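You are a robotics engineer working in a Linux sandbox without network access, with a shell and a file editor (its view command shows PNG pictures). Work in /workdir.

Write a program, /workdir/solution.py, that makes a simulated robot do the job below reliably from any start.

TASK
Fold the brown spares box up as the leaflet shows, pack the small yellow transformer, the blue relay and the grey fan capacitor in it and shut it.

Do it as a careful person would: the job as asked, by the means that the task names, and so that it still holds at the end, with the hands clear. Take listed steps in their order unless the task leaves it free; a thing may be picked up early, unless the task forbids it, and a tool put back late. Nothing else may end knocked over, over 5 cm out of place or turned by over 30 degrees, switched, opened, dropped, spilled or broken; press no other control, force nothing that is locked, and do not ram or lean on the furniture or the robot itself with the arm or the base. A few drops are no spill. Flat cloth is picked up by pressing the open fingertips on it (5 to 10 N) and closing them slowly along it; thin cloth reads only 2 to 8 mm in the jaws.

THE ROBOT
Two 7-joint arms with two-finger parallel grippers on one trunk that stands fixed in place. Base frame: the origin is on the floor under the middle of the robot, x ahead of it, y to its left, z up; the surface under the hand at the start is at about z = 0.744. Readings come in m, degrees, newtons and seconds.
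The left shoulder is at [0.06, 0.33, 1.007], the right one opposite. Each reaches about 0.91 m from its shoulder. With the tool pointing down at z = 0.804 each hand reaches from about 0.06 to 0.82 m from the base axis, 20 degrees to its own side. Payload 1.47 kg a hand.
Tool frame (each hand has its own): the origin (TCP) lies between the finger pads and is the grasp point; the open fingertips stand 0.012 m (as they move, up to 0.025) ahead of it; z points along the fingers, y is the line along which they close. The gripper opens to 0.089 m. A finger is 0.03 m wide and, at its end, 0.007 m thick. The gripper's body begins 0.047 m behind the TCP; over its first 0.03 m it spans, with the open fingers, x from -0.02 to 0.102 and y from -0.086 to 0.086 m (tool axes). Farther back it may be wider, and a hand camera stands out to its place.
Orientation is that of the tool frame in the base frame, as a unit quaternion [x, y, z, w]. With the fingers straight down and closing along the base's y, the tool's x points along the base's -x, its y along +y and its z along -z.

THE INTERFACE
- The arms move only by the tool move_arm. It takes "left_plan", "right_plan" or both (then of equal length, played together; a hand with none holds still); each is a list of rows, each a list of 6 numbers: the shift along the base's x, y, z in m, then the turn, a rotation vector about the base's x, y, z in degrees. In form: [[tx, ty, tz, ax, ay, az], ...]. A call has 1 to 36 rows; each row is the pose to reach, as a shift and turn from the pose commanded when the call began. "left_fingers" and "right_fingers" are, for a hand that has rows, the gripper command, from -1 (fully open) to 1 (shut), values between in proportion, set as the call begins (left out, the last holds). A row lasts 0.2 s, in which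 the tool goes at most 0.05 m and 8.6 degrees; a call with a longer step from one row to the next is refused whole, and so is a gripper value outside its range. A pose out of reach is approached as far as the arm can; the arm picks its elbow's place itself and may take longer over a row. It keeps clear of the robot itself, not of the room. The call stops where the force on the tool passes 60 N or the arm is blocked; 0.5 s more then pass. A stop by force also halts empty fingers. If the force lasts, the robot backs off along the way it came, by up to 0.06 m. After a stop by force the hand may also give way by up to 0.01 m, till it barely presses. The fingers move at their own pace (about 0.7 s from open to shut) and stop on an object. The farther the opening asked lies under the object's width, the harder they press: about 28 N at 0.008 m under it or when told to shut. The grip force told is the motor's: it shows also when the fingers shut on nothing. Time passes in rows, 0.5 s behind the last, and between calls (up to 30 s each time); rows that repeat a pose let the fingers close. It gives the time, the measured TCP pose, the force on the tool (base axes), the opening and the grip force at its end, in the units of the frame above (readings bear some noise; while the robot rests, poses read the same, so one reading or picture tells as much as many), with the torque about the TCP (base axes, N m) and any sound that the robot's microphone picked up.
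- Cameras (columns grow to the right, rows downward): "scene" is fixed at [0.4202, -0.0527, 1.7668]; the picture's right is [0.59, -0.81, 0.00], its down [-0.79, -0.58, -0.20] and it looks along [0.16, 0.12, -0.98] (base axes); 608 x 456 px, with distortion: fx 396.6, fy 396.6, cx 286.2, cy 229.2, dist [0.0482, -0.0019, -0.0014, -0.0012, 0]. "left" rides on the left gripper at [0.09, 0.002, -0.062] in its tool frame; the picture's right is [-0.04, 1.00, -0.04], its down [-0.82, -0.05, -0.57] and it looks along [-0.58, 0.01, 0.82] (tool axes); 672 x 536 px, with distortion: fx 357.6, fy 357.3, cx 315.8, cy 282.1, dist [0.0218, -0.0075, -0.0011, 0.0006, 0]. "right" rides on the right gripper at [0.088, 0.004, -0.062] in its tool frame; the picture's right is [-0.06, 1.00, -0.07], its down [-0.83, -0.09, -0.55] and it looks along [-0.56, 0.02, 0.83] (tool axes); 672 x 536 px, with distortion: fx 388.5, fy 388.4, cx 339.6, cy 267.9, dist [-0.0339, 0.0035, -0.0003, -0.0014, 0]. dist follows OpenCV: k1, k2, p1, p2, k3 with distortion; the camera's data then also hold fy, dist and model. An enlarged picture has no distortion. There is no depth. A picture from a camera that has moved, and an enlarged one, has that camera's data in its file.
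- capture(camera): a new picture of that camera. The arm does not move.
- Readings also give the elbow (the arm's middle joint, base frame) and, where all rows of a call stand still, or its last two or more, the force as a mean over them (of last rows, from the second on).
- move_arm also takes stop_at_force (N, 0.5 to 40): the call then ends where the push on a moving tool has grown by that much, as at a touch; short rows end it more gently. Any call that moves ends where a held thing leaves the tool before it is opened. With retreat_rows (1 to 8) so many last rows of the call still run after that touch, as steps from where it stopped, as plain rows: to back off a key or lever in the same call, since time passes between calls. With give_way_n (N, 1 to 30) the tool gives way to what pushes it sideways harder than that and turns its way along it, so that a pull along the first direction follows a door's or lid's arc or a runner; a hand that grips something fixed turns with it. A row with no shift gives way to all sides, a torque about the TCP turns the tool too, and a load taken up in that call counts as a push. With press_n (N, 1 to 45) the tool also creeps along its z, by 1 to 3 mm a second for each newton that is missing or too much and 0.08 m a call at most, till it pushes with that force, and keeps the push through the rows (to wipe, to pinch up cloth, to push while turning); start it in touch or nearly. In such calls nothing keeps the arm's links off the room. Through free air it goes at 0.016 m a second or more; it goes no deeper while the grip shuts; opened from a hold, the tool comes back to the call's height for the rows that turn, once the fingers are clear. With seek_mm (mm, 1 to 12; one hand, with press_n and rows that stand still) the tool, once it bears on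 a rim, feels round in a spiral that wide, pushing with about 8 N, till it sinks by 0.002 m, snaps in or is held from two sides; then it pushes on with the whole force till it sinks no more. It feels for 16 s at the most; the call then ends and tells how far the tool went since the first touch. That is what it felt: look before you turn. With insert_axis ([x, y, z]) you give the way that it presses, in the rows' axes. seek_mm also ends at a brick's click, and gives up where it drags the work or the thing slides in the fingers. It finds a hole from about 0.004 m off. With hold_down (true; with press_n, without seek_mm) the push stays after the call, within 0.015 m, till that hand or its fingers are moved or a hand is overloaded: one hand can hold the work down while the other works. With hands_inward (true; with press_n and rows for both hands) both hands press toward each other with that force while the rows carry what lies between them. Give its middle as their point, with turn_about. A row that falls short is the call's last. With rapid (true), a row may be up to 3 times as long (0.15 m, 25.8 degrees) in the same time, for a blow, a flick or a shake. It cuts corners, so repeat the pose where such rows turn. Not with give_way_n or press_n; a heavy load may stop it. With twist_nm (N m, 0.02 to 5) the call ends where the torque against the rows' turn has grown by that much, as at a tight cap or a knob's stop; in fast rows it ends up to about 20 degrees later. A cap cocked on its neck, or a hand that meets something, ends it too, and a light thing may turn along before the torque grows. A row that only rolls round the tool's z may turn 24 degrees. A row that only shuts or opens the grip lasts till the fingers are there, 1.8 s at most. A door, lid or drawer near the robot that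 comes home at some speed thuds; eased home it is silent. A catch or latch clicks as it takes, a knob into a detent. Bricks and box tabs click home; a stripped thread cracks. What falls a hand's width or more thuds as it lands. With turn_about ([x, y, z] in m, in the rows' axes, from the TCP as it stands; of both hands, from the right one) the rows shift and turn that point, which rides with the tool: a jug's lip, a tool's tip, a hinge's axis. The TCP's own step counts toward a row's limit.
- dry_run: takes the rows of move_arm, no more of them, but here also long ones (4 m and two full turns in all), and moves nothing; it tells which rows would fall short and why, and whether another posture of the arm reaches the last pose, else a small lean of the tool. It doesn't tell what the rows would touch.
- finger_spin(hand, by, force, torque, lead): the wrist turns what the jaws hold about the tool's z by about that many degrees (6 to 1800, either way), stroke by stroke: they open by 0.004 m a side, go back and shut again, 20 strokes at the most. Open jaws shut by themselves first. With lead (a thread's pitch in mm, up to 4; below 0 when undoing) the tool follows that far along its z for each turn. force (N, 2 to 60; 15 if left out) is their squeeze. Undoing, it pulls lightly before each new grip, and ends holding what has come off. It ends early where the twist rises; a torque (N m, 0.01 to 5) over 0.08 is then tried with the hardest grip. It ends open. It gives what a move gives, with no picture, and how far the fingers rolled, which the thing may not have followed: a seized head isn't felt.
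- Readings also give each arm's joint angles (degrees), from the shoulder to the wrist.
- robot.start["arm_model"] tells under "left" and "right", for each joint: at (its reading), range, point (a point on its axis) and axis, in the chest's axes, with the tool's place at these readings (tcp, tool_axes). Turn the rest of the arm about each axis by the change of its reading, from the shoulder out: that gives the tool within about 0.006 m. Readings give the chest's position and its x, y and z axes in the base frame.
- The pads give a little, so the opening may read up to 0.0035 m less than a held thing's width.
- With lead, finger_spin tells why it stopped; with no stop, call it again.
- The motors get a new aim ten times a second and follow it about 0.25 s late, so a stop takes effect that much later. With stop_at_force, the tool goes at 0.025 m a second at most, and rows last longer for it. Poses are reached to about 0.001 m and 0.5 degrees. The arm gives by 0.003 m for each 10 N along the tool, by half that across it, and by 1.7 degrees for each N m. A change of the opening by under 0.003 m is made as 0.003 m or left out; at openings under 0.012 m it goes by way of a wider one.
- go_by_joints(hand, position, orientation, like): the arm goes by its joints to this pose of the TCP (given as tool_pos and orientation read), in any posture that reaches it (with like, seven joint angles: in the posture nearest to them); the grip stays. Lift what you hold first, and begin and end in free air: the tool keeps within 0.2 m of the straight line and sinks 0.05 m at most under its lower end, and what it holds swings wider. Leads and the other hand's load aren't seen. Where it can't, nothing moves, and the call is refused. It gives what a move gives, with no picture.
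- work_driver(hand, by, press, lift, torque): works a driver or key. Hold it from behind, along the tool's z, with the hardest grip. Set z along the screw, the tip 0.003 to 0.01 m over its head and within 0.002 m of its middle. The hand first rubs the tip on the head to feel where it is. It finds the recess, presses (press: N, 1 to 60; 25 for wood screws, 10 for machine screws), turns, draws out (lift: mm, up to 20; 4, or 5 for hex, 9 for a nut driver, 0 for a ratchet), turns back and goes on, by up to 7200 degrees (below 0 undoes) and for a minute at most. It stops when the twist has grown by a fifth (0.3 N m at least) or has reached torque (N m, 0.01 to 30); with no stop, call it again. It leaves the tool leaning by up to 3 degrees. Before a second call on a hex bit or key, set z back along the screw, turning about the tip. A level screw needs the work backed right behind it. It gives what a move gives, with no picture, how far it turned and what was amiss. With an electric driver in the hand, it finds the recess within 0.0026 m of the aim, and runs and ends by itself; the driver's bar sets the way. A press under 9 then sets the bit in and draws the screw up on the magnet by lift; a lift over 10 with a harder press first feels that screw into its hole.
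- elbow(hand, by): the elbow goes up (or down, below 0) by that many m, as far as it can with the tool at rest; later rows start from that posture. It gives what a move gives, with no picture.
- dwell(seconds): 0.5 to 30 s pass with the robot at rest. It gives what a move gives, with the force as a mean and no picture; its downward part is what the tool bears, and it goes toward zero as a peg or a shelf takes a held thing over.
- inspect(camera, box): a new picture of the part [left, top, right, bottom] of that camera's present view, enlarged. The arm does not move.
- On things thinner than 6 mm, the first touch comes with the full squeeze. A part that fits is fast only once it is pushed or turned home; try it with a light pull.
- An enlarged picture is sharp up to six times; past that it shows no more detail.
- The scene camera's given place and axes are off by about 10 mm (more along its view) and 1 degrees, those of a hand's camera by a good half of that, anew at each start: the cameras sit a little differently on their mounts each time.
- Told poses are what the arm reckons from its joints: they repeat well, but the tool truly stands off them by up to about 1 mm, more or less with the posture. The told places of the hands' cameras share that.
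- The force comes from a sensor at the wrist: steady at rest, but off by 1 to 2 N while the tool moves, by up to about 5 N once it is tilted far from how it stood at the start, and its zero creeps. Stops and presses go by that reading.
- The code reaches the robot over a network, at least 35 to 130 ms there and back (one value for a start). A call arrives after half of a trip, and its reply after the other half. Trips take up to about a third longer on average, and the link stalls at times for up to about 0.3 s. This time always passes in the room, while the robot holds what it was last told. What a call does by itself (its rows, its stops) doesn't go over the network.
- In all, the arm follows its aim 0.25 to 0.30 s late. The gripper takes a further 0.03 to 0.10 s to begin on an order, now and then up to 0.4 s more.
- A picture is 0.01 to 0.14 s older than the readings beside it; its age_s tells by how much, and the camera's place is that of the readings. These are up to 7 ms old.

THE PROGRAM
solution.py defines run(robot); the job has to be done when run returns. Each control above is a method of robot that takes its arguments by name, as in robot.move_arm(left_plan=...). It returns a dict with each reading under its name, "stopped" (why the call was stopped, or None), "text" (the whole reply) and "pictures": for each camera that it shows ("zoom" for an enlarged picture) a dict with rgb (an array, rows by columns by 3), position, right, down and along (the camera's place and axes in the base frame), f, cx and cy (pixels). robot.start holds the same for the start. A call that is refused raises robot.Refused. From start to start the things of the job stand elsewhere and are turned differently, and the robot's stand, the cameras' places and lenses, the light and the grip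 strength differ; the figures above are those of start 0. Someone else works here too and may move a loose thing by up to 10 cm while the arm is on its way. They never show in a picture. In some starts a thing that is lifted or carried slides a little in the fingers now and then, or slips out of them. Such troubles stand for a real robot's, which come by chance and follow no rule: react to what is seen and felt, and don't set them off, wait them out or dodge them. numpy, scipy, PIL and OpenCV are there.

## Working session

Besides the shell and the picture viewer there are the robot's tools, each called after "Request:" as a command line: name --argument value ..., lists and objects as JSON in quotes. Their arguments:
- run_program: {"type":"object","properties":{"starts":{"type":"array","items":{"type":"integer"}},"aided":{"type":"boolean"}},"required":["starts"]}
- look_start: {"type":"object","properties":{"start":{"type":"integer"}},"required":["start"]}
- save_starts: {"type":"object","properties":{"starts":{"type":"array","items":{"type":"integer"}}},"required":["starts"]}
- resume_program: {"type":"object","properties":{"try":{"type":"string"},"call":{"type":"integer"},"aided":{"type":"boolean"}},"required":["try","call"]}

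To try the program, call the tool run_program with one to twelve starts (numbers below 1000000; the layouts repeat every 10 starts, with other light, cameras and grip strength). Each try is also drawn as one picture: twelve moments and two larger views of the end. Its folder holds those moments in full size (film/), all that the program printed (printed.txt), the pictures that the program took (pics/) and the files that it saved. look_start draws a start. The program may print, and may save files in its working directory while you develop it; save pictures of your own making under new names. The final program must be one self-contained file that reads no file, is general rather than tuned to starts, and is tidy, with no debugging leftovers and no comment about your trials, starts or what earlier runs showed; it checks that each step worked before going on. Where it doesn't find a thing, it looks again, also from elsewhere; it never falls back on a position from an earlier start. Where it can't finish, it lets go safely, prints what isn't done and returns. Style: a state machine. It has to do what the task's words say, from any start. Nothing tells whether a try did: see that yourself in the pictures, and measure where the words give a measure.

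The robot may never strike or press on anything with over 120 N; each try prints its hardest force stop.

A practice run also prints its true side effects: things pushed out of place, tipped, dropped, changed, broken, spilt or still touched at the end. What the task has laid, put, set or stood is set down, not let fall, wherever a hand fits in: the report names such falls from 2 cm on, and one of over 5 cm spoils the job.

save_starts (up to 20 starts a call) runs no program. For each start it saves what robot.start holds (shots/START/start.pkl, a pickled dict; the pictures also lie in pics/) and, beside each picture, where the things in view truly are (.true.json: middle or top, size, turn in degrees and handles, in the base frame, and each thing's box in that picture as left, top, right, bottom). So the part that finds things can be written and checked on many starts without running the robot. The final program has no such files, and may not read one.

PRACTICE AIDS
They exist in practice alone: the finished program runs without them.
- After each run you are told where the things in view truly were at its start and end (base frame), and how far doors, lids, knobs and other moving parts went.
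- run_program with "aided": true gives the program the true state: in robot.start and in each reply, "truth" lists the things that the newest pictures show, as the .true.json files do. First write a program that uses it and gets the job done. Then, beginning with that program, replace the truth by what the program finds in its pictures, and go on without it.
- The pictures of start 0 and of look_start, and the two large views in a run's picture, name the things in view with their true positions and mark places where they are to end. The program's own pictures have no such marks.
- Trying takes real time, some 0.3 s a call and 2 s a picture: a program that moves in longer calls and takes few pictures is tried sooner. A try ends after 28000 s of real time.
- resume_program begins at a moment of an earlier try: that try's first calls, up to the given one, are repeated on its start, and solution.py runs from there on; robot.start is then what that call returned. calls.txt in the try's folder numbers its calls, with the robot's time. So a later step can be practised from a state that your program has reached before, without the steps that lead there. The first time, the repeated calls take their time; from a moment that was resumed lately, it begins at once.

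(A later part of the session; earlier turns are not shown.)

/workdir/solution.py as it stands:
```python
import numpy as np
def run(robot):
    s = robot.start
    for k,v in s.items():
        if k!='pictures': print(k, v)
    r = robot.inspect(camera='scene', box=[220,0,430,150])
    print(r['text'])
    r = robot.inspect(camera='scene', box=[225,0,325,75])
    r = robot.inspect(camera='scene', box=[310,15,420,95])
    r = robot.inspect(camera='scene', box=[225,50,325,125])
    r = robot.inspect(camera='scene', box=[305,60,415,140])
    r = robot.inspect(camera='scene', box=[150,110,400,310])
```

View /workdir/tmp/leaf.png

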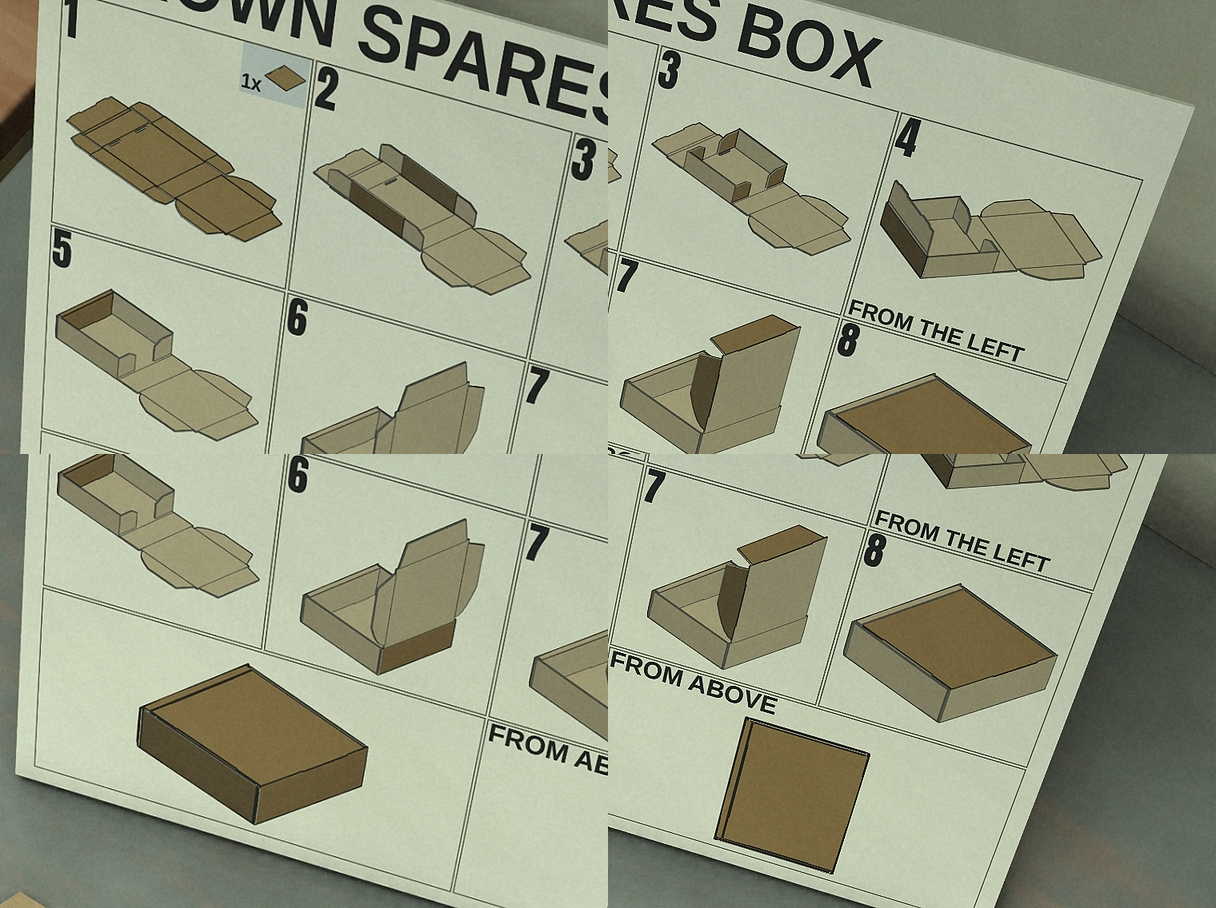

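View /workdir/tmp/sc0.png

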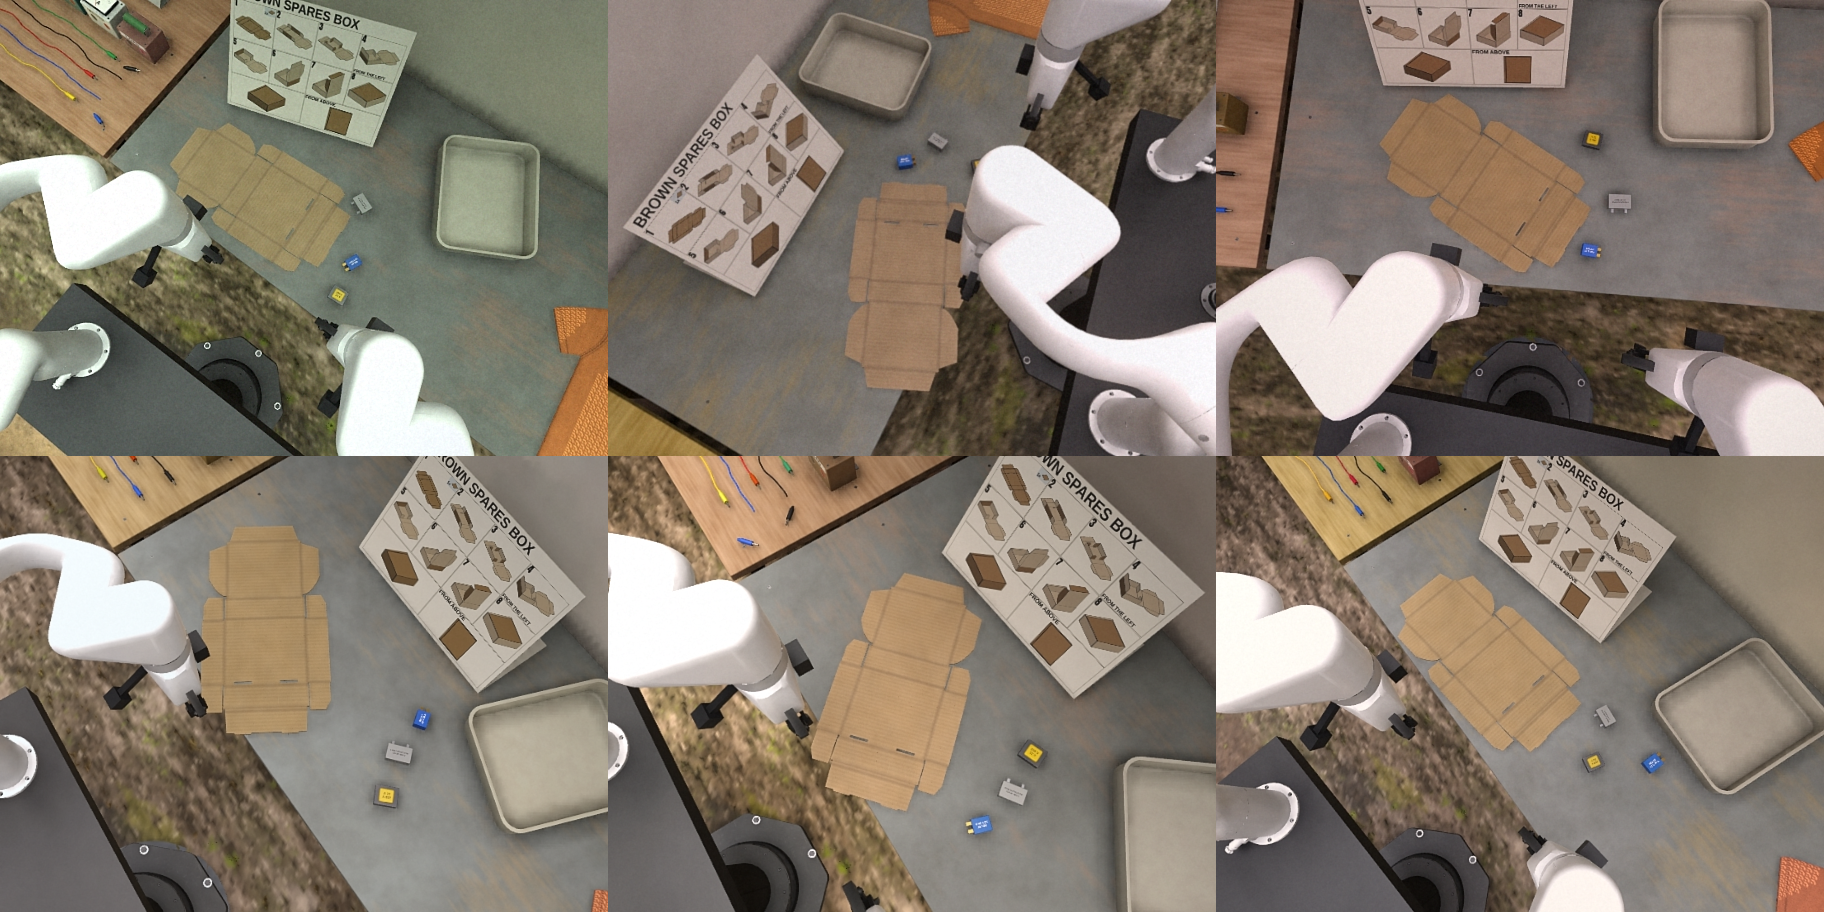

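View /workdir/tmp/sc1.png

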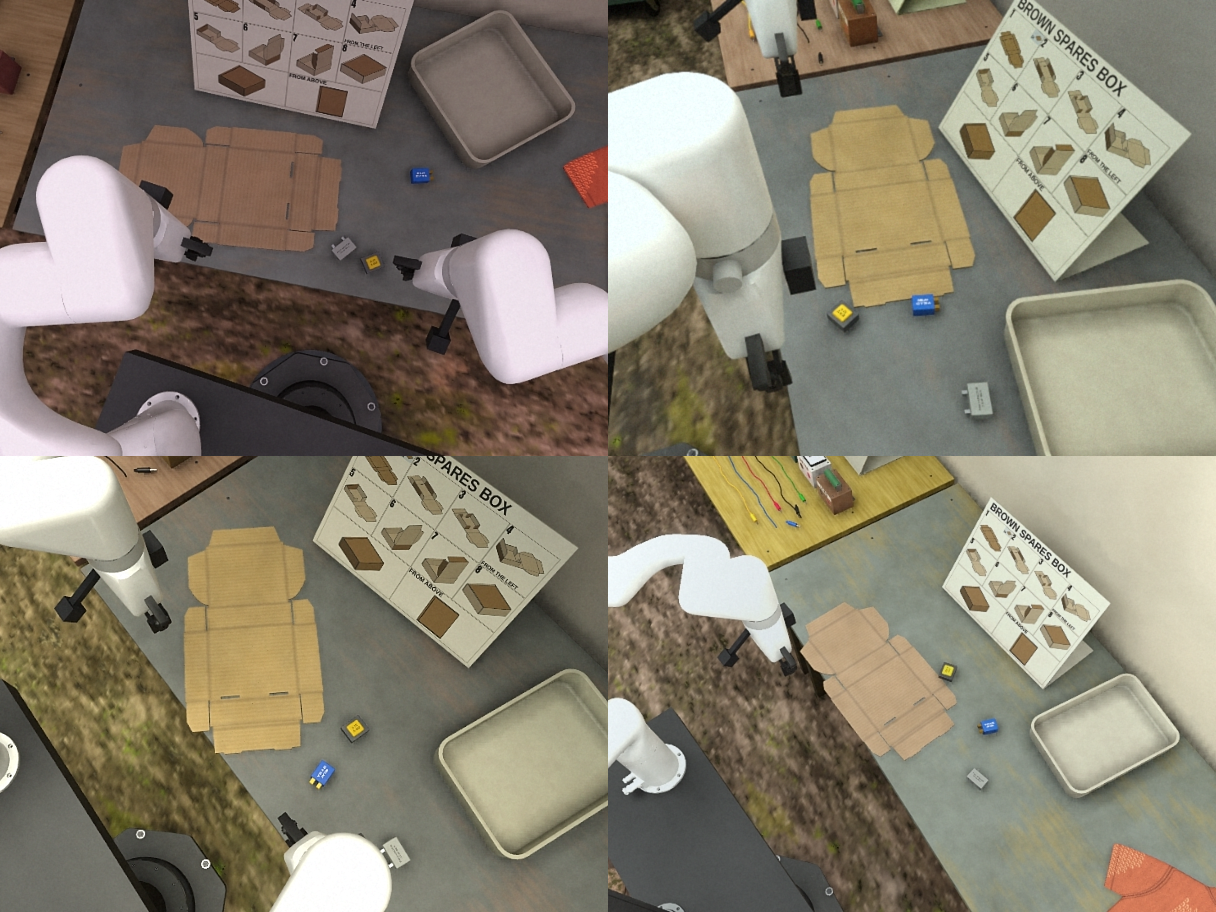

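```bash
cd /workdir; python3 -c "
import json,pickle,numpy as np
for i in range(20):
    T={}
    for c in ('scene','left','right'):
        for t in json.load(open(f'shots/{i}/pics/000_{c}.true.json'))['things']: T[t['name']]=t
    b=T['brown spares box']
    print(i,b['centre'],b['size'],b['yaw'],b['foot_top_z'], T['brown spares box inside']['size'])
    s=''
    for n in ('left side','front wall','wall top','inner wall','back wall','lid','lid flap','left lid wing','left front ear'):
        t=T.get('brown spares box '+n)
        if t: s+=' %s %.3f'%(n,2*np.linalg.norm(np.array(t['centre'])-t['pivot']))
    print('   ',s)
    print('   ',[(T[n]['centre'][:2],T[n]['size'],T[n]['yaw']) for n in ('small yellow transformer','blue relay','grey fan capacitor')])
    if i<3: print(sorted(T))
"
```

```text
0 [0.628, 0.159, 0.745] [0.173, 0.153, 0.003] 2.0 [0.744, 0.747] [0.146, 0.116]
     left side 0.048 front wall 0.048 wall top 0.006 inner wall 0.046 back wall 0.050 lid 0.144 lid flap 0.040 left lid wing 0.036 left front ear 0.058
    [([0.524, -0.102], [0.042, 0.036, 0.021], -86.0), ([0.61, -0.086], [0.044, 0.028, 0.022], 155.0), ([0.753, -0.02], [0.049, 0.039, 0.02], 65.0)]
['blue relay', 'brown spares box', 'brown spares box back wall', 'brown spares box front wall', 'brown spares box inner wall', 'brown spares box inside', 'brown spares box left back ear', 'brown spares box left front ear', 'brown spares box left lid wing', 'brown spares box left side', 'brown spares box lid', 'brown spares box lid flap', 'brown spares box right side', 'brown spares box wall top', 'grey fan capacitor', 'small yellow transformer']
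1 [0.599, 0.141, 0.751] [0.173, 0.153, 0.003] 17.0 [0.749, 0.752] [0.146, 0.116]
     left side 0.048 front wall 0.048 wall top 0.006 inner wall 0.046 back wall 0.048 lid 0.144 lid flap 0.039 left lid wing 0.036 left front ear 0.057
    [([0.513, -0.128], [0.04, 0.034, 0.024], -59.0), ([0.691, -0.077], [0.045, 0.029, 0.021], -148.0), ([0.635, -0.163], [0.046, 0.037, 0.02], 164.0)]
['blue relay', 'brown spares box', 'brown spares box back wall', 'brown spares box front wall', 'brown spares box inner wall', 'brown spares box inside', 'brown spares box left back ear', 'brown spares box left front ear', 'brown spares box left lid wing', 'brown spares box left side', 'brown spares box lid', 'brown spares box lid flap', 'brown spares box right back ear', 'brown spares box wall top', 'grey fan capacitor', 'small yellow transformer']
2 [0.628, 0.176, 0.737] [0.173, 0.153, 0.003] -23.0 [0.735, 0.738] [0.146, 0.116]
     left side 0.050 front wall 0.049 wall top 0.006 inner wall 0.048 back wall 0.048 left lid wing 0.038 left front ear 0.058
    [([0.787, 0.007], [0.041, 0.035, 0.023], 86.0), ([0.537, -0.033], [0.041, 0.026, 0.022], -90.0), ([0.654, -0.077], [0.05, 0.041, 0.02], 99.0)]
['blue relay', 'brown spares box', 'brown spares box back wall', 'brown spares box front wall', 'brown spares box inner wall', 'brown spares box inside', 'brown spares box left back ear', 'brown spares box left front ear', 'brown spares box left lid wing', 'brown spares box left side', 'brown spares box wall top', 'grey fan capacitor', 'small yellow transformer']
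3 [0.619, 0.263, 0.736] [0.173, 0.153, 0.003] -31.0 [0.735, 0.738] [0.146, 0.116]
     left side 0.048 front wall 0.048 wall top 0.007 inner wall 0.048 back wall 0.048 left front ear 0.057
    [([0.651, -0.126], [0.044, 0.038, 0.022], 137.0), ([0.805, -0.038], [0.04, 0.026, 0.022], 37.0), ([0.724, -0.069], [0.049, 0.04, 0.02], -47.0)]
4 [0.596, 0.092, 0.748] [0.173, 0.153, 0.003] -48.0 [0.746, 0.749] [0.146, 0.116]
     left side 0.048 front wall 0.048 wall top 0.008 inner wall 0.047 back wall 0.048 left lid wing 0.038 left front ear 0.058
    [([0.779, -0.122], [0.044, 0.037, 0.021], -68.0), ([0.617, -0.178], [0.042, 0.027, 0.021], 161.0), ([0.707, -0.16], [0.047, 0.038, 0.019], -54.0)]
5 [0.636, 0.211, 0.751] [0.173, 0.153, 0.003] 0.0 [0.749, 0.752] [0.146, 0.116]
     left side 0.050 front wall 0.048 wall top 0.006 inner wall 0.048 back wall 0.048 lid 0.142 left lid wing 0.036 left front ear 0.058
    [([0.638, -0.077], [0.038, 0.033, 0.023], 160.0), ([0.732, -0.167], [0.044, 0.028, 0.021], -8.0), ([0.728, -0.025], [0.044, 0.036, 0.02], 74.0)]
6 [0.575, 0.323, 0.733] [0.173, 0.153, 0.003] 13.0 [0.732, 0.735] [0.146, 0.116]
     left side 0.048 front wall 0.049 wall top 0.006 inner wall 0.047 back wall 0.049 lid 0.143 lid flap 0.039 left lid wing 0.038 left front ear 0.060
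    [([0.492, 0.037], [0.041, 0.035, 0.022], 130.0), ([0.709, -0.012], [0.045, 0.029, 0.021], -70.0), ([0.503, 0.106], [0.046, 0.037, 0.018], -33.0)]
7 [0.643, 0.256, 0.75] [0.173, 0.153, 0.003] -4.0 [0.749, 0.752] [0.146, 0.116]
     left side 0.050 front wall 0.048 wall top 0.008 back wall 0.048 lid 0.142 lid flap 0.040 left lid wing 0.037 left front ear 0.058
    [([0.53, 0.068], [0.038, 0.033, 0.024], 124.0), ([0.659, 0.057], [0.042, 0.027, 0.02], -10.0), ([0.687, -0.109], [0.046, 0.037, 0.018], 80.0)]
8 [0.573, 0.196, 0.742] [0.173, 0.153, 0.003] -33.0 [0.741, 0.744] [0.146, 0.116]
     left side 0.049 front wall 0.048 wall top 0.007 inner wall 0.048 back wall 0.049 lid 0.142 left lid wing 0.037 left front ear 0.058
    [([0.647, -0.034], [0.042, 0.036, 0.022], 178.0), ([0.542, -0.064], [0.046, 0.029, 0.022], -163.0), ([0.559, -0.249], [0.046, 0.037, 0.019], 83.0)]
9 [0.629, 0.14, 0.744] [0.173, 0.153, 0.003] -2.0 [0.742, 0.745] [0.146, 0.116]
     left side 0.048 front wall 0.050 back wall 0.048 lid 0.142 left lid wing 0.039 left front ear 0.058
    [([0.785, 0.085], [0.044, 0.038, 0.022], 30.0), ([0.76, -0.1], [0.047, 0.03, 0.022], 154.0), ([0.653, -0.186], [0.046, 0.037, 0.019], -82.0)]
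10 [0.628, 0.159, 0.745] [0.173, 0.153, 0.003] 2.0 [0.744, 0.747] [0.146, 0.116]
     left side 0.048 front wall 0.048 inner wall 0.046 back wall 0.050 lid 0.144 lid flap 0.040 left lid wing 0.036 left front ear 0.058
    [([0.524, -0.102], [0.042, 0.036, 0.021], -86.0), ([0.61, -0.086], [0.044, 0.028, 0.022], 155.0), ([0.753, -0.02], [0.049, 0.039, 0.02], 65.0)]
11 [0.599, 0.141, 0.751] [0.173, 0.153, 0.003] 17.0 [0.749, 0.752] [0.146, 0.116]
     left side 0.048 front wall 0.048 wall top 0.006 inner wall 0.046 back wall 0.048 lid 0.144 left lid wing 0.036 left front ear 0.057
    [([0.513, -0.128], [0.04, 0.034, 0.024], -59.0), ([0.691, -0.077], [0.045, 0.029, 0.021], -148.0), ([0.635, -0.163], [0.046, 0.037, 0.02], 164.0)]
12 [0.628, 0.176, 0.737] [0.173, 0.153, 0.003] -23.0 [0.735, 0.738] [0.146, 0.116]
     left side 0.050 front wall 0.049 wall top 0.006 inner wall 0.048 back wall 0.048 lid 0.143 left lid wing 0.038 left front ear 0.058
    [([0.787, 0.007], [0.041, 0.035, 0.023], 86.0), ([0.537, -0.033], [0.041, 0.026, 0.022], -90.0), ([0.654, -0.077], [0.05, 0.041, 0.02], 99.0)]
13 [0.619, 0.263, 0.736] [0.173, 0.153, 0.003] -31.0 [0.735, 0.738] [0.146, 0.116]
     left side 0.048 front wall 0.048 wall top 0.007 inner wall 0.048 left front ear 0.057
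    [([0.651, -0.126], [0.044, 0.038, 0.022], 137.0), ([0.805, -0.038], [0.04, 0.026, 0.022], 37.0), ([0.724, -0.069], [0.049, 0.04, 0.02], -47.0)]
14 [0.596, 0.092, 0.748] [0.173, 0.153, 0.003] -48.0 [0.746, 0.749] [0.146, 0.116]
     left side 0.048 front wall 0.048 wall top 0.008 inner wall 0.047 back wall 0.048 left lid wing 0.038 left front ear 0.058
    [([0.779, -0.122], [0.044, 0.037, 0.021], -68.0), ([0.617, -0.178], [0.042, 0.027, 0.021], 161.0), ([0.707, -0.16], [0.047, 0.038, 0.019], -54.0)]
15 [0.636, 0.211, 0.751] [0.173, 0.153, 0.003] 0.0 [0.749, 0.752] [0.146, 0.116]
     left side 0.050 front wall 0.048 wall top 0.006 inner wall 0.048 back wall 0.048 lid 0.142 lid flap 0.038 left lid wing 0.036 left front ear 0.058
    [([0.638, -0.077], [0.038, 0.033, 0.023], 160.0), ([0.732, -0.167], [0.044, 0.028, 0.021], -8.0), ([0.728, -0.025], [0.044, 0.036, 0.02], 74.0)]
16 [0.575, 0.323, 0.733] [0.173, 0.153, 0.003] 13.0 [0.732, 0.735] [0.146, 0.116]
     left side 0.048 front wall 0.049 wall top 0.006 inner wall 0.047 back wall 0.049 lid 0.143 left lid wing 0.038 left front ear 0.060
    [([0.492, 0.037], [0.041, 0.035, 0.022], 130.0), ([0.709, -0.012], [0.045, 0.029, 0.021], -70.0), ([0.503, 0.106], [0.046, 0.037, 0.018], -33.0)]
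17 [0.643, 0.256, 0.75] [0.173, 0.153, 0.003] -4.0 [0.749, 0.752] [0.146, 0.116]
     left side 0.048 front wall 0.048 wall top 0.006 inner wall 0.046 back wall 0.048 left lid wing 0.037 left front ear 0.058
    [([0.53, 0.068], [0.038, 0.033, 0.024], 124.0), ([0.659, 0.057], [0.042, 0.027, 0.02], -10.0), ([0.687, -0.109], [0.046, 0.037, 0.018], 80.0)]
18 [0.573, 0.196, 0.742] [0.173, 0.153, 0.003] -33.0 [0.741, 0.744] [0.146, 0.116]
     left side 0.049 front wall 0.048 wall top 0.007 inner wall 0.048 back wall 0.049 left lid wing 0.037 left front ear 0.058
    [([0.647, -0.034], [0.042, 0.036, 0.022], 178.0), ([0.542, -0.064], [0.046, 0.029, 0.022], -163.0), ([0.559, -0.249], [0.046, 0.037, 0.019], 83.0)]
19 [0.629, 0.14, 0.744] [0.173, 0.153, 0.003] -2.0 [0.742, 0.745] [0.146, 0.116]
     left side 0.048 front wall 0.050 wall top 0.008 inner wall 0.048 back wall 0.048 lid 0.142 left lid wing 0.039 left front ear 0.058
    [([0.785, 0.085], [0.044, 0.038, 0.022], 30.0), ([0.76, -0.1], [0.047, 0.03, 0.022], 154.0), ([0.653, -0.186], [0.046, 0.037, 0.019], -82.0)]
```

```bash
mkdir -p /workdir/dev; cd /workdir; cat > dev/lib0.py <<'EOF'
import numpy as np, cv2, pickle
from scipy.spatial.transform import Rotation as Rot, Slerp
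np.set_printoptions(precision=4, suppress=True, linewidth=200)
def rot(axis, deg):
    a = {'x':[1,0,0],'y':[0,1,0],'z':[0,0,1]}[axis] if isinstance(axis,str) else axis
    a = np.array(a,float); a/=np.linalg.norm(a)
    return Rot.from_rotvec(a*np.radians(deg)).as_matrix()
DOWN = np.diag([-1.,1.,-1.])
def frame(z, x):
    z=np.array(z,float); z/=np.linalg.norm(z); x=np.array(x,float); x=x-z*(x@z); x/=np.linalg.norm(x)
    return np.c_[x,np.cross(z,x),z]
class Rig:
    def __init__(s, robot):
        s.robot=robot; s.r=robot.start; s.cmd={}
        for h in ('left','right'): s.sync(h)
    def pose(s,h): return np.array(s.r[h+'_tool_pos']), Rot.from_quat(s.r[h+'_orientation']).as_matrix()
    def sync(s,h): s.cmd[h]=s.pose(h)
    def force(s,h): return np.array(s.r[h+'_wrist_force'])
    def rows(s, ways, step=0.045, ang=8.0):
        n=max(len(w) for w in ways.values()); out={h:[] for h in ways}; cur={h:s.cmd[h] for h in ways}
        for i in range(n):
            tg={h:w[min(i,len(w)-1)] for h,w in ways.items()}
            k=1
            for h in ways:
                k=max(k,np.linalg.norm(np.array(tg[h][0])-cur[h][0])/step, np.degrees(Rot.from_matrix(tg[h][1]@cur[h][1].T).magnitude())/ang)
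            k=int(np.ceil(k-1e-9))
            for h in ways:
                rv=Rot.from_matrix(tg[h][1]@cur[h][1].T).as_rotvec()
                for j in range(1,k+1):
                    out[h].append((cur[h][0]+(np.array(tg[h][0])-cur[h][0])*j/k, Rot.from_rotvec(rv*j/k).as_matrix()@cur[h][1]))
                cur[h]=out[h][-1]
        return out
    def rel(s,h,poses):
        p0,R0=s.cmd[h]
        return [[float(v) for v in np.r_[p-p0, np.degrees(Rot.from_matrix(R@R0.T).as_rotvec())]] for p,R in poses]
    def move(s, left=None, right=None, step=0.045, ang=8.0, **kw):
        ways={h:(w if isinstance(w,list) else [w]) for h,w in (('left',left),('right',right)) if w is not None}
        rows=s.rows(ways,step,ang); n=len(next(iter(rows.values())))
        for i in range(0,n,36):
            a={h+'_plan':s.rel(h,rows[h][i:i+36]) for h in rows}
            s.r=s.robot.move_arm(**a,**kw)
            if s.r['stopped']:
                print('STOP',s.r['stopped'])
                for h in rows: s.sync(h)
                return s.r
            for h in rows: s.cmd[h]=rows[h][i:i+36][-1]
        for h in rows:
            e=np.linalg.norm(s.pose(h)[0]-s.cmd[h][0])
            if e>0.006: print('SHORT',h,e, s.r['text'][:300])
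        return s.r
    def joints(s,h,p,R,like=None):
        kw={} if like is None else {'like':[float(v) for v in like]}
        s.r=s.robot.go_by_joints(hand=h,position=[float(v) for v in p],orientation=[float(v) for v in Rot.from_matrix(R).as_quat()],**kw)
        s.sync(h)
def truth(r):
    return {t['name'].replace('brown spares box ','').replace('brown spares ',''):t for t in r.get('truth',[])}
EOF
cat > dev/mk.sh <<'EOF'
#!/bin/bash
cd /workdir; cat "$@" > solution.py; python3 -m py_compile solution.py
EOF
chmod +x dev/mk.sh
cat > dev/e1.py <<'EOF'
def run(robot):
    g=Rig(robot)
    # camera straight above the blank
    R=rot('y',35)@DOWN
    cam=np.array([0.62,0.22,1.10])
    p=cam-R@np.array([0.09,0.002,-0.062])
    r=g.move(left=(p,R)); print(r['text']); print(r.keys(), r['pictures'].keys())
    r=robot.capture(camera='left'); print(r['text'])
    # look at the right hand from the left one
    RL=frame([0,-1,0],[0,0,1]); RL=rot('x',-35)@RL
    cam=np.array([0.45,0.15,1.05])
    r=g.move(left=(cam-RL@np.array([0.09,0.002,-0.062]),RL), right=([0.45,-0.15,1.0],DOWN)); print(r['text'])
    robot.capture(camera='left')
    r=g.move(right=([0.45,-0.15,1.0],rot('z',90)@DOWN)); print(r['text'])
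    robot.capture(camera='left')
    robot.inspect(camera='left',box=[216,220,416,400])
    r=g.move(right=[g.cmd['right']]*4, right_fingers=1); print(r['text'])
    robot.capture(camera='left')
    robot.inspect(camera='left',box=[216,220,416,400])
    r=g.move(right=([0.45,-0.15,1.0],DOWN))
    robot.inspect(camera='left',box=[216,220,416,400])
EOF
dev/mk.sh dev/lib0.py dev/e1.py; python3 -c "import mujoco" ; python3 -c "import matplotlib; print(matplotlib.__version__)"; which gcc g++ cc
```

```text
Traceback (most recent call last):
  File "<string>", line 1, in <module>
    import matplotlib; print(matplotlib.__version__)
    ^^^^^^^^^^^^^^^^^
ModuleNotFoundError: No module named 'matplotlib'
which: no gcc in (/usr/local/sbin:/usr/local/bin:/usr/sbin:/usr/bin:/sbin:/bin)
which: no g++ in (/usr/local/sbin:/usr/local/bin:/usr/sbin:/usr/bin:/sbin:/bin)
which: no cc in (/usr/local/sbin:/usr/local/bin:/usr/sbin:/usr/bin:/sbin:/bin)
```

Request:
run_program --starts '[0]' --aided true

```text
start 0: the program ran to its end; ended at 16 s after 12 calls; force stops 0; side effects: none; picture: runs/003_start0/film.png
truly, at the start (base frame, m): brown spares box middle [0.628, 0.159, 0.745], turned 2.0 degrees; small yellow transformer middle [0.524, -0.102, 0.754], turned -86.0 degrees; brown spares box inside top [0.628, 0.161, 0.747], turned 2.0 degrees; blue relay middle [0.61, -0.086, 0.755], turned 155.0 degrees; grey fan capacitor middle [0.753, -0.02, 0.753], turned 65.0 degrees; brown spares box left side middle [0.517, 0.155, 0.745], turned to 0.0 degrees (shut 90.0, open 0.0); brown spares box left back ear middle [0.514, 0.255, 0.745], turned to 0.0 degrees (shut 90.0, open 0.0); brown spares box left front ear middle [0.521, 0.053, 0.745],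 turned to -0.0 degrees (shut 90.0, open 0.0); brown spares box left lid wing middle [0.521, 0.354, 0.745], turned to 0.0 degrees (shut 90.0, open 0.0); brown spares box back wall middle [0.624, 0.26, 0.745], turned to -0.0 degrees (shut 90.0, open 0.0); brown spares box inner wall middle [0.633, 0.004, 0.745], turned to 0.0 degrees (shut 90.0, open 0.0); brown spares box front wall middle [0.631, 0.058, 0.745], turned to -0.0 degrees (shut 90.0, open 0.0); brown spares box lid middle [0.621, 0.355, 0.745], turned to 0.0 degrees (shut 90.0, open 0.0); brown spares box wall top middle [0.632, 0.031, 0.745], turned to -0.0 degrees (shut 90.0, open 0.0); brown spares box lid flap middle [0.618, 0.446, 0.745], turned to 0.0 degrees (shut 90.0, open 0.0); brown spares box right side middle [0.738, 0.163, 0.745], turned to 0.0 degrees (shut 90.0, open 0.0)
truly, at the end (base frame, m): brown spares box middle [0.628, 0.159, 0.745], turned 2.0 degrees; small yellow transformer middle [0.524, -0.102, 0.754], turned -86.0 degrees; brown spares box inside top [0.628, 0.161, 0.747], turned 2.0 degrees; blue relay middle [0.61, -0.086, 0.755], turned 155.0 degrees; grey fan capacitor middle [0.753, -0.02, 0.753], turned 65.0 degrees; brown spares box left front ear middle [0.521, 0.053, 0.745], turned to -0.0 degrees (shut 90.0, open 0.0); brown spares box left side middle [0.517, 0.155, 0.745], turned to 0.0 degrees (shut 90.0, open 0.0); brown spares box inner wall middle [0.633, 0.004, 0.745], turned to 0.0 degrees (shut 90.0, open 0.0); brown spares box front wall middle [0.631, 0.058, 0.745], turned to -0.0 degrees (shut 90.0, open 0.0); brown spares box wall top middle [0.632, 0.031, 0.745], turned to -0.0 degrees (shut 90.0, open 0.0); brown spares box left back ear middle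 [0.514, 0.255, 0.745], turned to 0.0 degrees (shut 90.0, open 0.0); brown spares box back wall middle [0.624, 0.26, 0.745], turned to -0.0 degrees (shut 90.0, open 0.0); brown spares box left lid wing middle [0.521, 0.354, 0.745], turned to 0.0 degrees (shut 90.0, open 0.0); brown spares box right front ear middle [0.742, 0.06, 0.745], turned to -0.0 degrees (shut 90.0, open 0.0)
truly, parts that move: brown spares box left side turns from 90 (shut) to 0 (open) degrees: 0 at the start, 0 to 0 on the way, 0 at the end; brown spares box left back ear turns from 90 (shut) to 0 (open) degrees: 0 at the start, 0 to 0 on the way, 0 at the end; brown spares box left front ear turns from 90 (shut) to 0 (open) degrees: -0 at the start, -0 to -0 on the way, -0 at the end; brown spares box left lid wing turns from 90 (shut) to 0 (open) degrees: 0 at the start, 0 to 0 on the way, 0 at the end; brown spares box back wall turns from 90 (shut) to 0 (open) degrees: -0 at the start, -0 to -0 on the way, -0 at the end; brown spares box inner wall turns from 90 (shut) to 0 (open) degrees: 0 at the start, 0 to 0 on the way, 0 at the end; brown spares box front wall turns from 90 (shut) to 0 (open) degrees: -0 at the start, -0 to -0 on the way, -0 at the end; brown spares box lid turns from 90 (shut) to 0 (open) degrees: 0 at the start, 0 to 0 on the way, 0 at the end
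s: [-12.5, 18.1, 19.0, 144.9, 101.9, 108.6, -161.7]
left_elbow: [0.1989, 0.3431, 1.27]
right_tool_pos: [0.4499, -0.1497, 0.9999]
right_orientation: [0.0, 1.0, 0.0, 0.0]
right_wrist_force: [-0.2, 0.0, -0.1]
right_wrist_torque: [0.0, -0.02, 0.0]
right_gripper_width: 0.0888
right_finger_force: 0.0
right_joint angles: [67.0, -11.5, -39.2, 120.9, -7.8, 68.2, -148.8]
right_elbow: [0.083, -0.3601, 1.3021]
left joints allow a turn about the tool's z of: [10.0, -330.0]
right joints allow a turn about the tool's z of: [330.0, -70.0]
chest position: [0.0, -0.0001, 1.0071]
chest axes: [[1.0, 0.0, 0.0], [0.0, 1.0, 0.0001], [0.0, -0.0001, 1.0]]
time_s: 9.8
left_tool_pos: [0.3975, 0.0427, 1.0179]
left_orientation: [0.369, -0.369, 0.603, 0.604]
left_wrist_force: [-1.1, -0.7, 0.9]
left_wrist_torque: [0.09, -0.05, 0.22]
left_gripper_width: 0.0888
left_finger_force: 0.1
left_joint angles: [-12.5, 18.1, 19.0, 144.9, 101.8, 108.6, -161.7]
left_elbow: [0.1989, 0.3431, 1.27]
right_tool_pos: [0.4503, -0.1509, 1.0002]
right_orientation: [-0.636, 0.772, -0.001, -0.002]
right_wrist_force: [0.0, 0.0, -0.1]
right_wrist_torque: [0.0, 0.0, -0.01]
right_gripper_width: 0.0888
right_finger_force: 0.1
right_joint angles: [159.0, -106.9, -36.0, 112.1, -87.6, 145.9, -175.3]
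right_elbow: [0.3441, -0.406, 0.9629]
right hand out of reach, approached as far as the arm can: row 11 (row 11: joint 7 at its end (1 is at the shoulder); short by 0.0 m and 3.0 degrees)
right joints allow a turn about the tool's z of: [350.0, 0.0]
chest position: [0.0, -0.0, 1.0071]
chest axes: [[1.0, 0.0, 0.0], [0.0, 1.0, 0.0], [0.0, 0.0, 1.0]]
time_s: 13.0
left_tool_pos: [0.3975, 0.0427, 1.0179]
left_orientation: [0.369, -0.369, 0.603, 0.603]
left_wrist_force: [-1.1, -0.5, 0.8]
left_mean force: [-1.04, -0.54, 0.84]
left_wrist_torque: [0.09, -0.05, 0.21]
left_gripper_width: 0.0888
left_finger_force: 0.1
left_joint angles: [-12.5, 18.1, 19.0, 144.9, 101.8, 108.6, -161.7]
left_elbow: [0.1989, 0.3431, 1.27]
right_tool_pos: [0.4495, -0.15, 1.0003]
right_orientation: [-0.636, 0.772, -0.001, -0.002]
right_wrist_force: [0.0, -0.1, 0.0]
right_mean force: [-0.01, 0.02, 0.0]
right_wrist_torque: [0.01, 0.0, -0.01]
right_gripper_width: 0.0
right_finger_force: 22.4
right_joint angles: [159.0, -106.9, -36.1, 112.1, -87.5, 145.8, -175.1]
right_elbow: [0.3441, -0.406, 0.9629]
right joints allow a turn about the tool's z of: [350.0, 0.0]
chest position: [0.0, -0.0, 1.0071]
chest axes: [[1.0, 0.0, 0.0], [0.0, 1.0, 0.0], [0.0, 0.0, 1.0]]
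```

```bash
cd /workdir; python3 -c "import mujoco; print(mujoco.__version__)"; python3 --version; head -32 runs/003_start0/printed.txt; ls runs/003_start0/pics | grep png; cat > dev/mont.py <<'EOF'
import sys
from PIL import Image, ImageDraw
out=sys.argv[1]; cols=int(sys.argv[2]); scale=float(sys.argv[3]); fs=sys.argv[4:]
ims=[Image.open(f).convert('RGB') for f in fs]
ims=[i.resize((int(i.size[0]*scale),int(i.size[1]*scale)),Image.LANCZOS) for i in ims]
W=max(i.size[0] for i in ims);H=max(i.size[1] for i in ims)
o=Image.new('RGB',(cols*W,-(-len(ims)//cols)*H))
for k,i in enumerate(ims):
    ImageDraw.Draw(i).text((3,3),'/'.join(fs[k].split('/')[-3:]).replace('pics/',''),fill=(255,255,0))
    o.paste(i,((k%cols)*W,(k//cols)*H))
o.save(out)
EOF
python3 dev/mont.py tmp/m.png 3 0.9 $(ls runs/003_start0/pics/*.png | tail -n +4)
```

```text
3.10.0
Python 3.13.15
SHORT left 0.05520546807151286 time_s: 2.2
left_tool_pos: [0.6035, 0.2134, 1.0038]
left_orientation: [0.001, 0.972, 0.001, -0.235]
left_wrist_force: [-0.3, -0.4, 0.8]
left_wrist_torque: [0.05, -0.07, -0.02]
left_gripper_width: 0.0888
left_finger_force: 0.0
left_joint angles: [11.2, 57.2, -6.4, 22.9, 10.2, 126.8, -169.5]
left_elbo
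time_s: 2.2
left_tool_pos: [0.6035, 0.2134, 1.0038]
left_orientation: [0.001, 0.972, 0.001, -0.235]
left_wrist_force: [-0.3, -0.4, 0.8]
left_wrist_torque: [0.05, -0.07, -0.02]
left_gripper_width: 0.0888
left_finger_force: 0.0
left_joint angles: [11.2, 57.2, -6.4, 22.9, 10.2, 126.8, -169.5]
left_elbow: [0.3309, 0.283, 1.1219]
left hand out of reach, approached as far as the arm can: row 5 (row 5: the arm is stretched; short by 0.015 m and 2.0 degrees)
right_tool_pos: [0.4341, -0.1611, 1.0193]
right_orientation: [-0.001, 1.0, 0.0, 0.0]
right_wrist_force: [-0.1, 0.0, -0.1]
right_wrist_torque: [0.0, -0.01, 0.0]
right_gripper_width: 0.0888
right_finger_force: 0.1
right_joint angles: [66.4, -16.8, -37.4, 121.8, -10.6, 71.9, -146.6]
right_elbow: [0.0711, -0.3841, 1.3]
left joints allow a turn about the tool's z of: [10.0, -350.0]
chest position: [0.0, -0.0, 1.0071]
chest axes: [[1.0, 0.0001, 0.0], [-0.0001, 1.0, 0.0], [0.0, 0.0, 1.0]]
dict_keys(['stopped', 'text', 'time_s', 'left_tool_pos', 'left_orientation', 'left_wrist_force', 'left_wrist_torque', 'left_gripper_width', 'left_finger_force', 'left_joint angles', 'left_elbow', 'left hand out of reach, approached as far as the arm can', 'right_tool_pos', 'right_orientation', 'right_wrist_force', 'right_wrist_torque', 'right_gripper_width', 'right_finger_force', 'right_joint angles', 'right_elbow', "left joints allow a turn about the tool's z of", 'chest position', 'chest axes', 'truth', 'pictures']) dict_keys([])
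taken
000_left.png
000_right.png
000_scene.png
002_left.png
005_left.png
007_left.png
008_zoom.png
011_left.png
012_zoom.png
014_zoom.png
```

View /workdir/tmp/m.png

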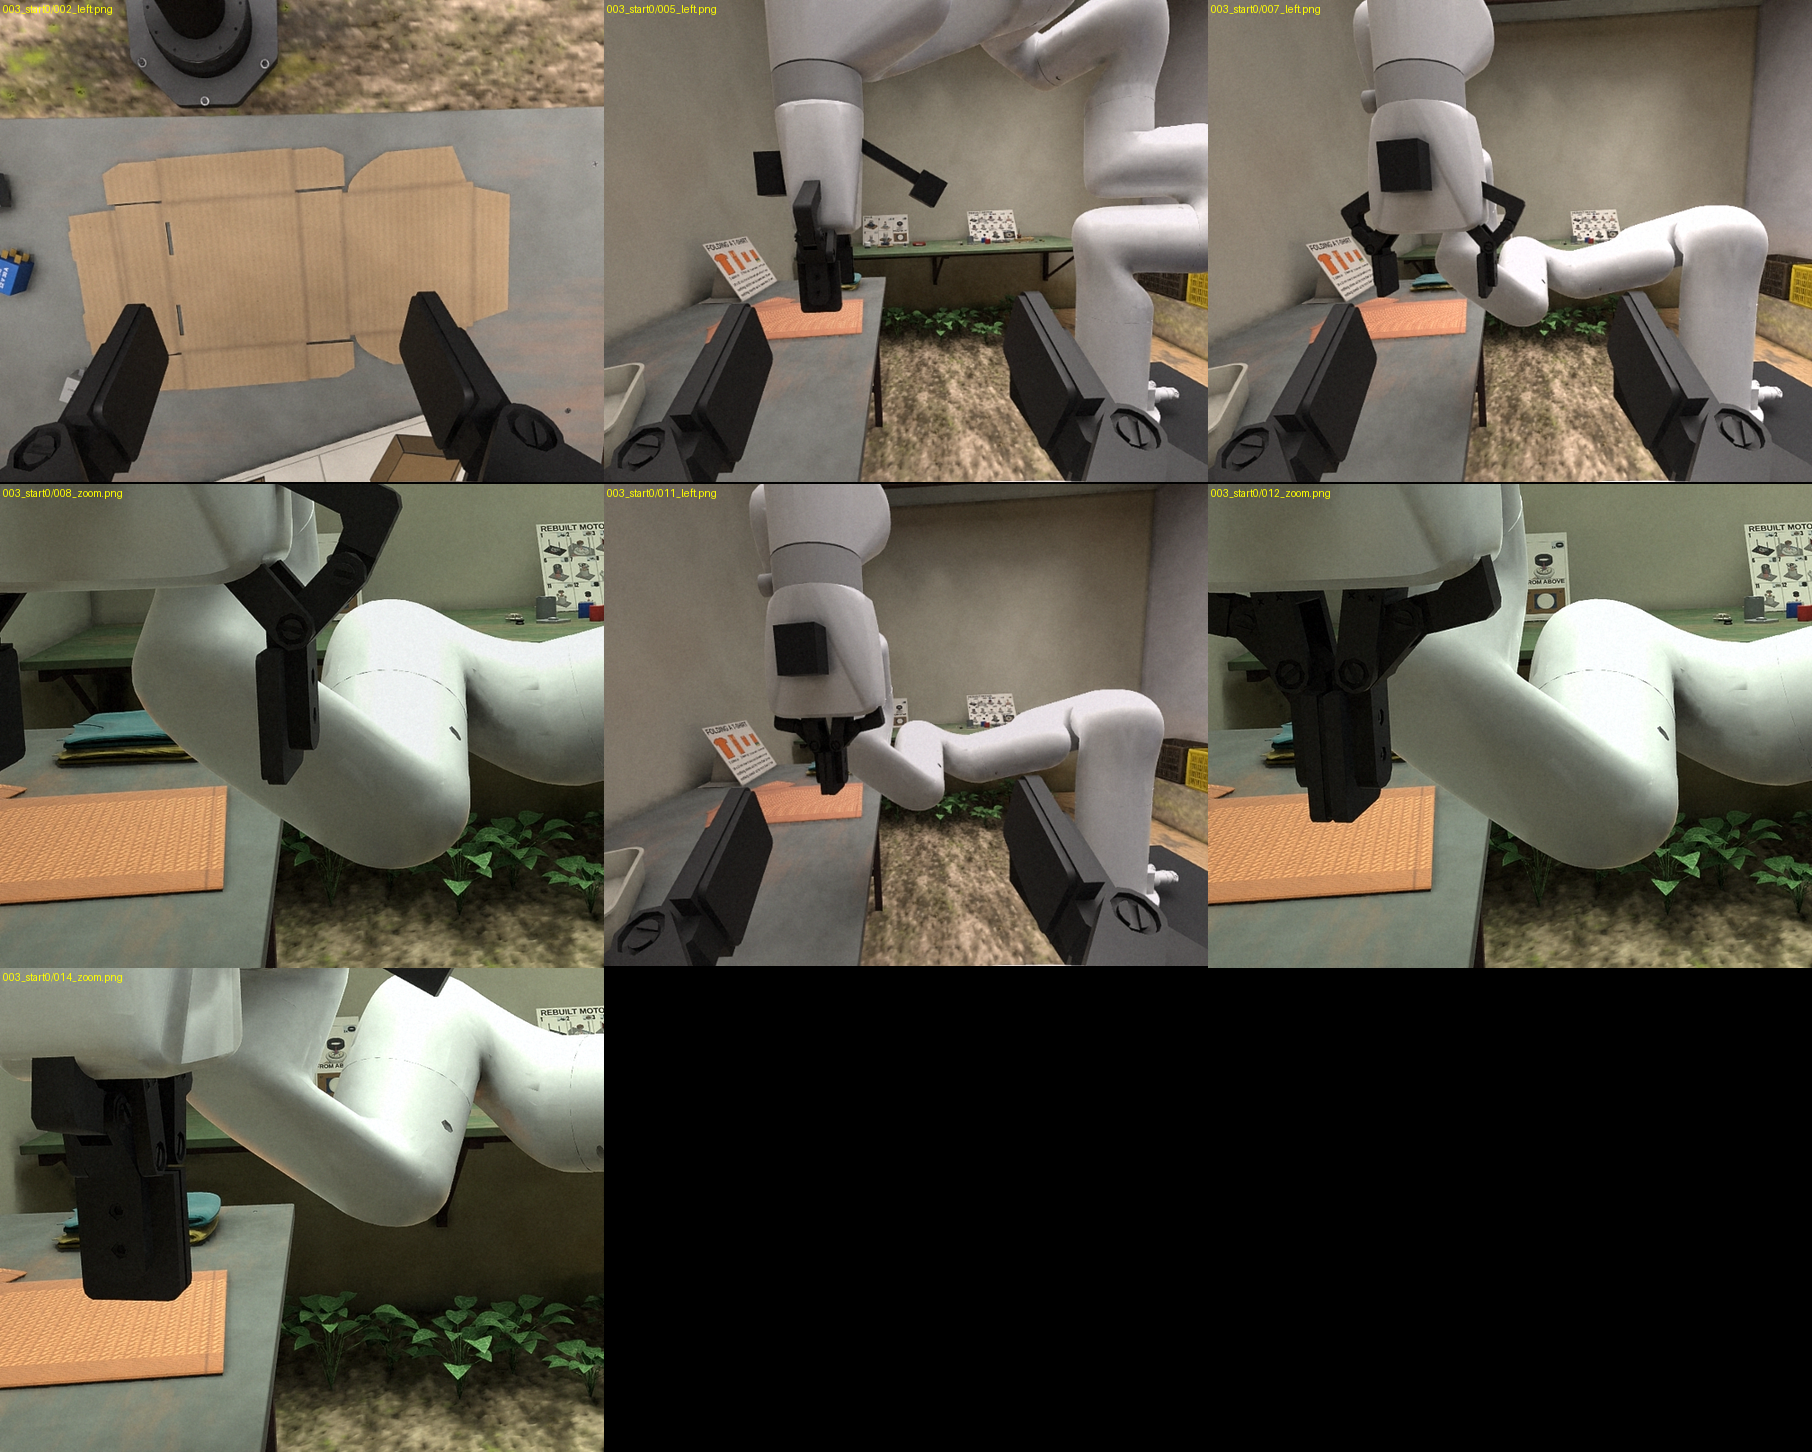

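```bash
cd /workdir; cat > dev/e2.py <<'EOF'
def run(robot):
    g=Rig(robot)
    r=g.move(left=([0.3,0.45,1.0],DOWN))
    robot.inspect(camera='scene',box=[160,115,370,280])
    for b in ([160,115,265,195],[160,170,265,250],[235,130,340,210],[205,195,310,275],[265,165,370,245],[265,200,370,280]):
        robot.inspect(camera='scene',box=b)
    RL=frame([0,-1,0],[0,0,1]); RL=rot('x',-35)@RL
    cam=np.array([0.45,0.15,0.99])
    r=g.move(left=(cam-RL@np.array([0.09,0.002,-0.062]),RL), right=([0.45,-0.15,1.0],rot('z',-90)@DOWN)); print(r['text'])
EOF
cat > dev/e2b.py <<'EOF'
    RL=frame([0,-1,0],[0,0,1]); RL=rot('x',-35)@RL
    r=robot.capture(camera='left'); c=r['pictures']['left']
    cp=np.array(c['position']); al=np.array(c['along']); print(cp,al)
    for yaw in (-90,-180):
      for f in (-1,1):
        r=g.move(right=[([cp[0],-0.15,cp[2]+0.0],rot('z',yaw)@DOWN)]*5,right_fingers=f)
        print(g.pose('right'))
        r=robot.capture(camera='left'); c=r['pictures']['left']
        d=g.pose('right')[0]-cp
        u=c['cx']+c['f']*(d@c['right'])/(d@c['along']); v=c['cy']+c['f']*(d@c['down'])/(d@c['along'])
        robot.inspect(camera='left',box=[int(u-100),int(v-110),int(u+100),int(v+50)])
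EOF
dev/mk.sh dev/lib0.py dev/e2.py dev/e2b.py
```

```text
(no output)
```

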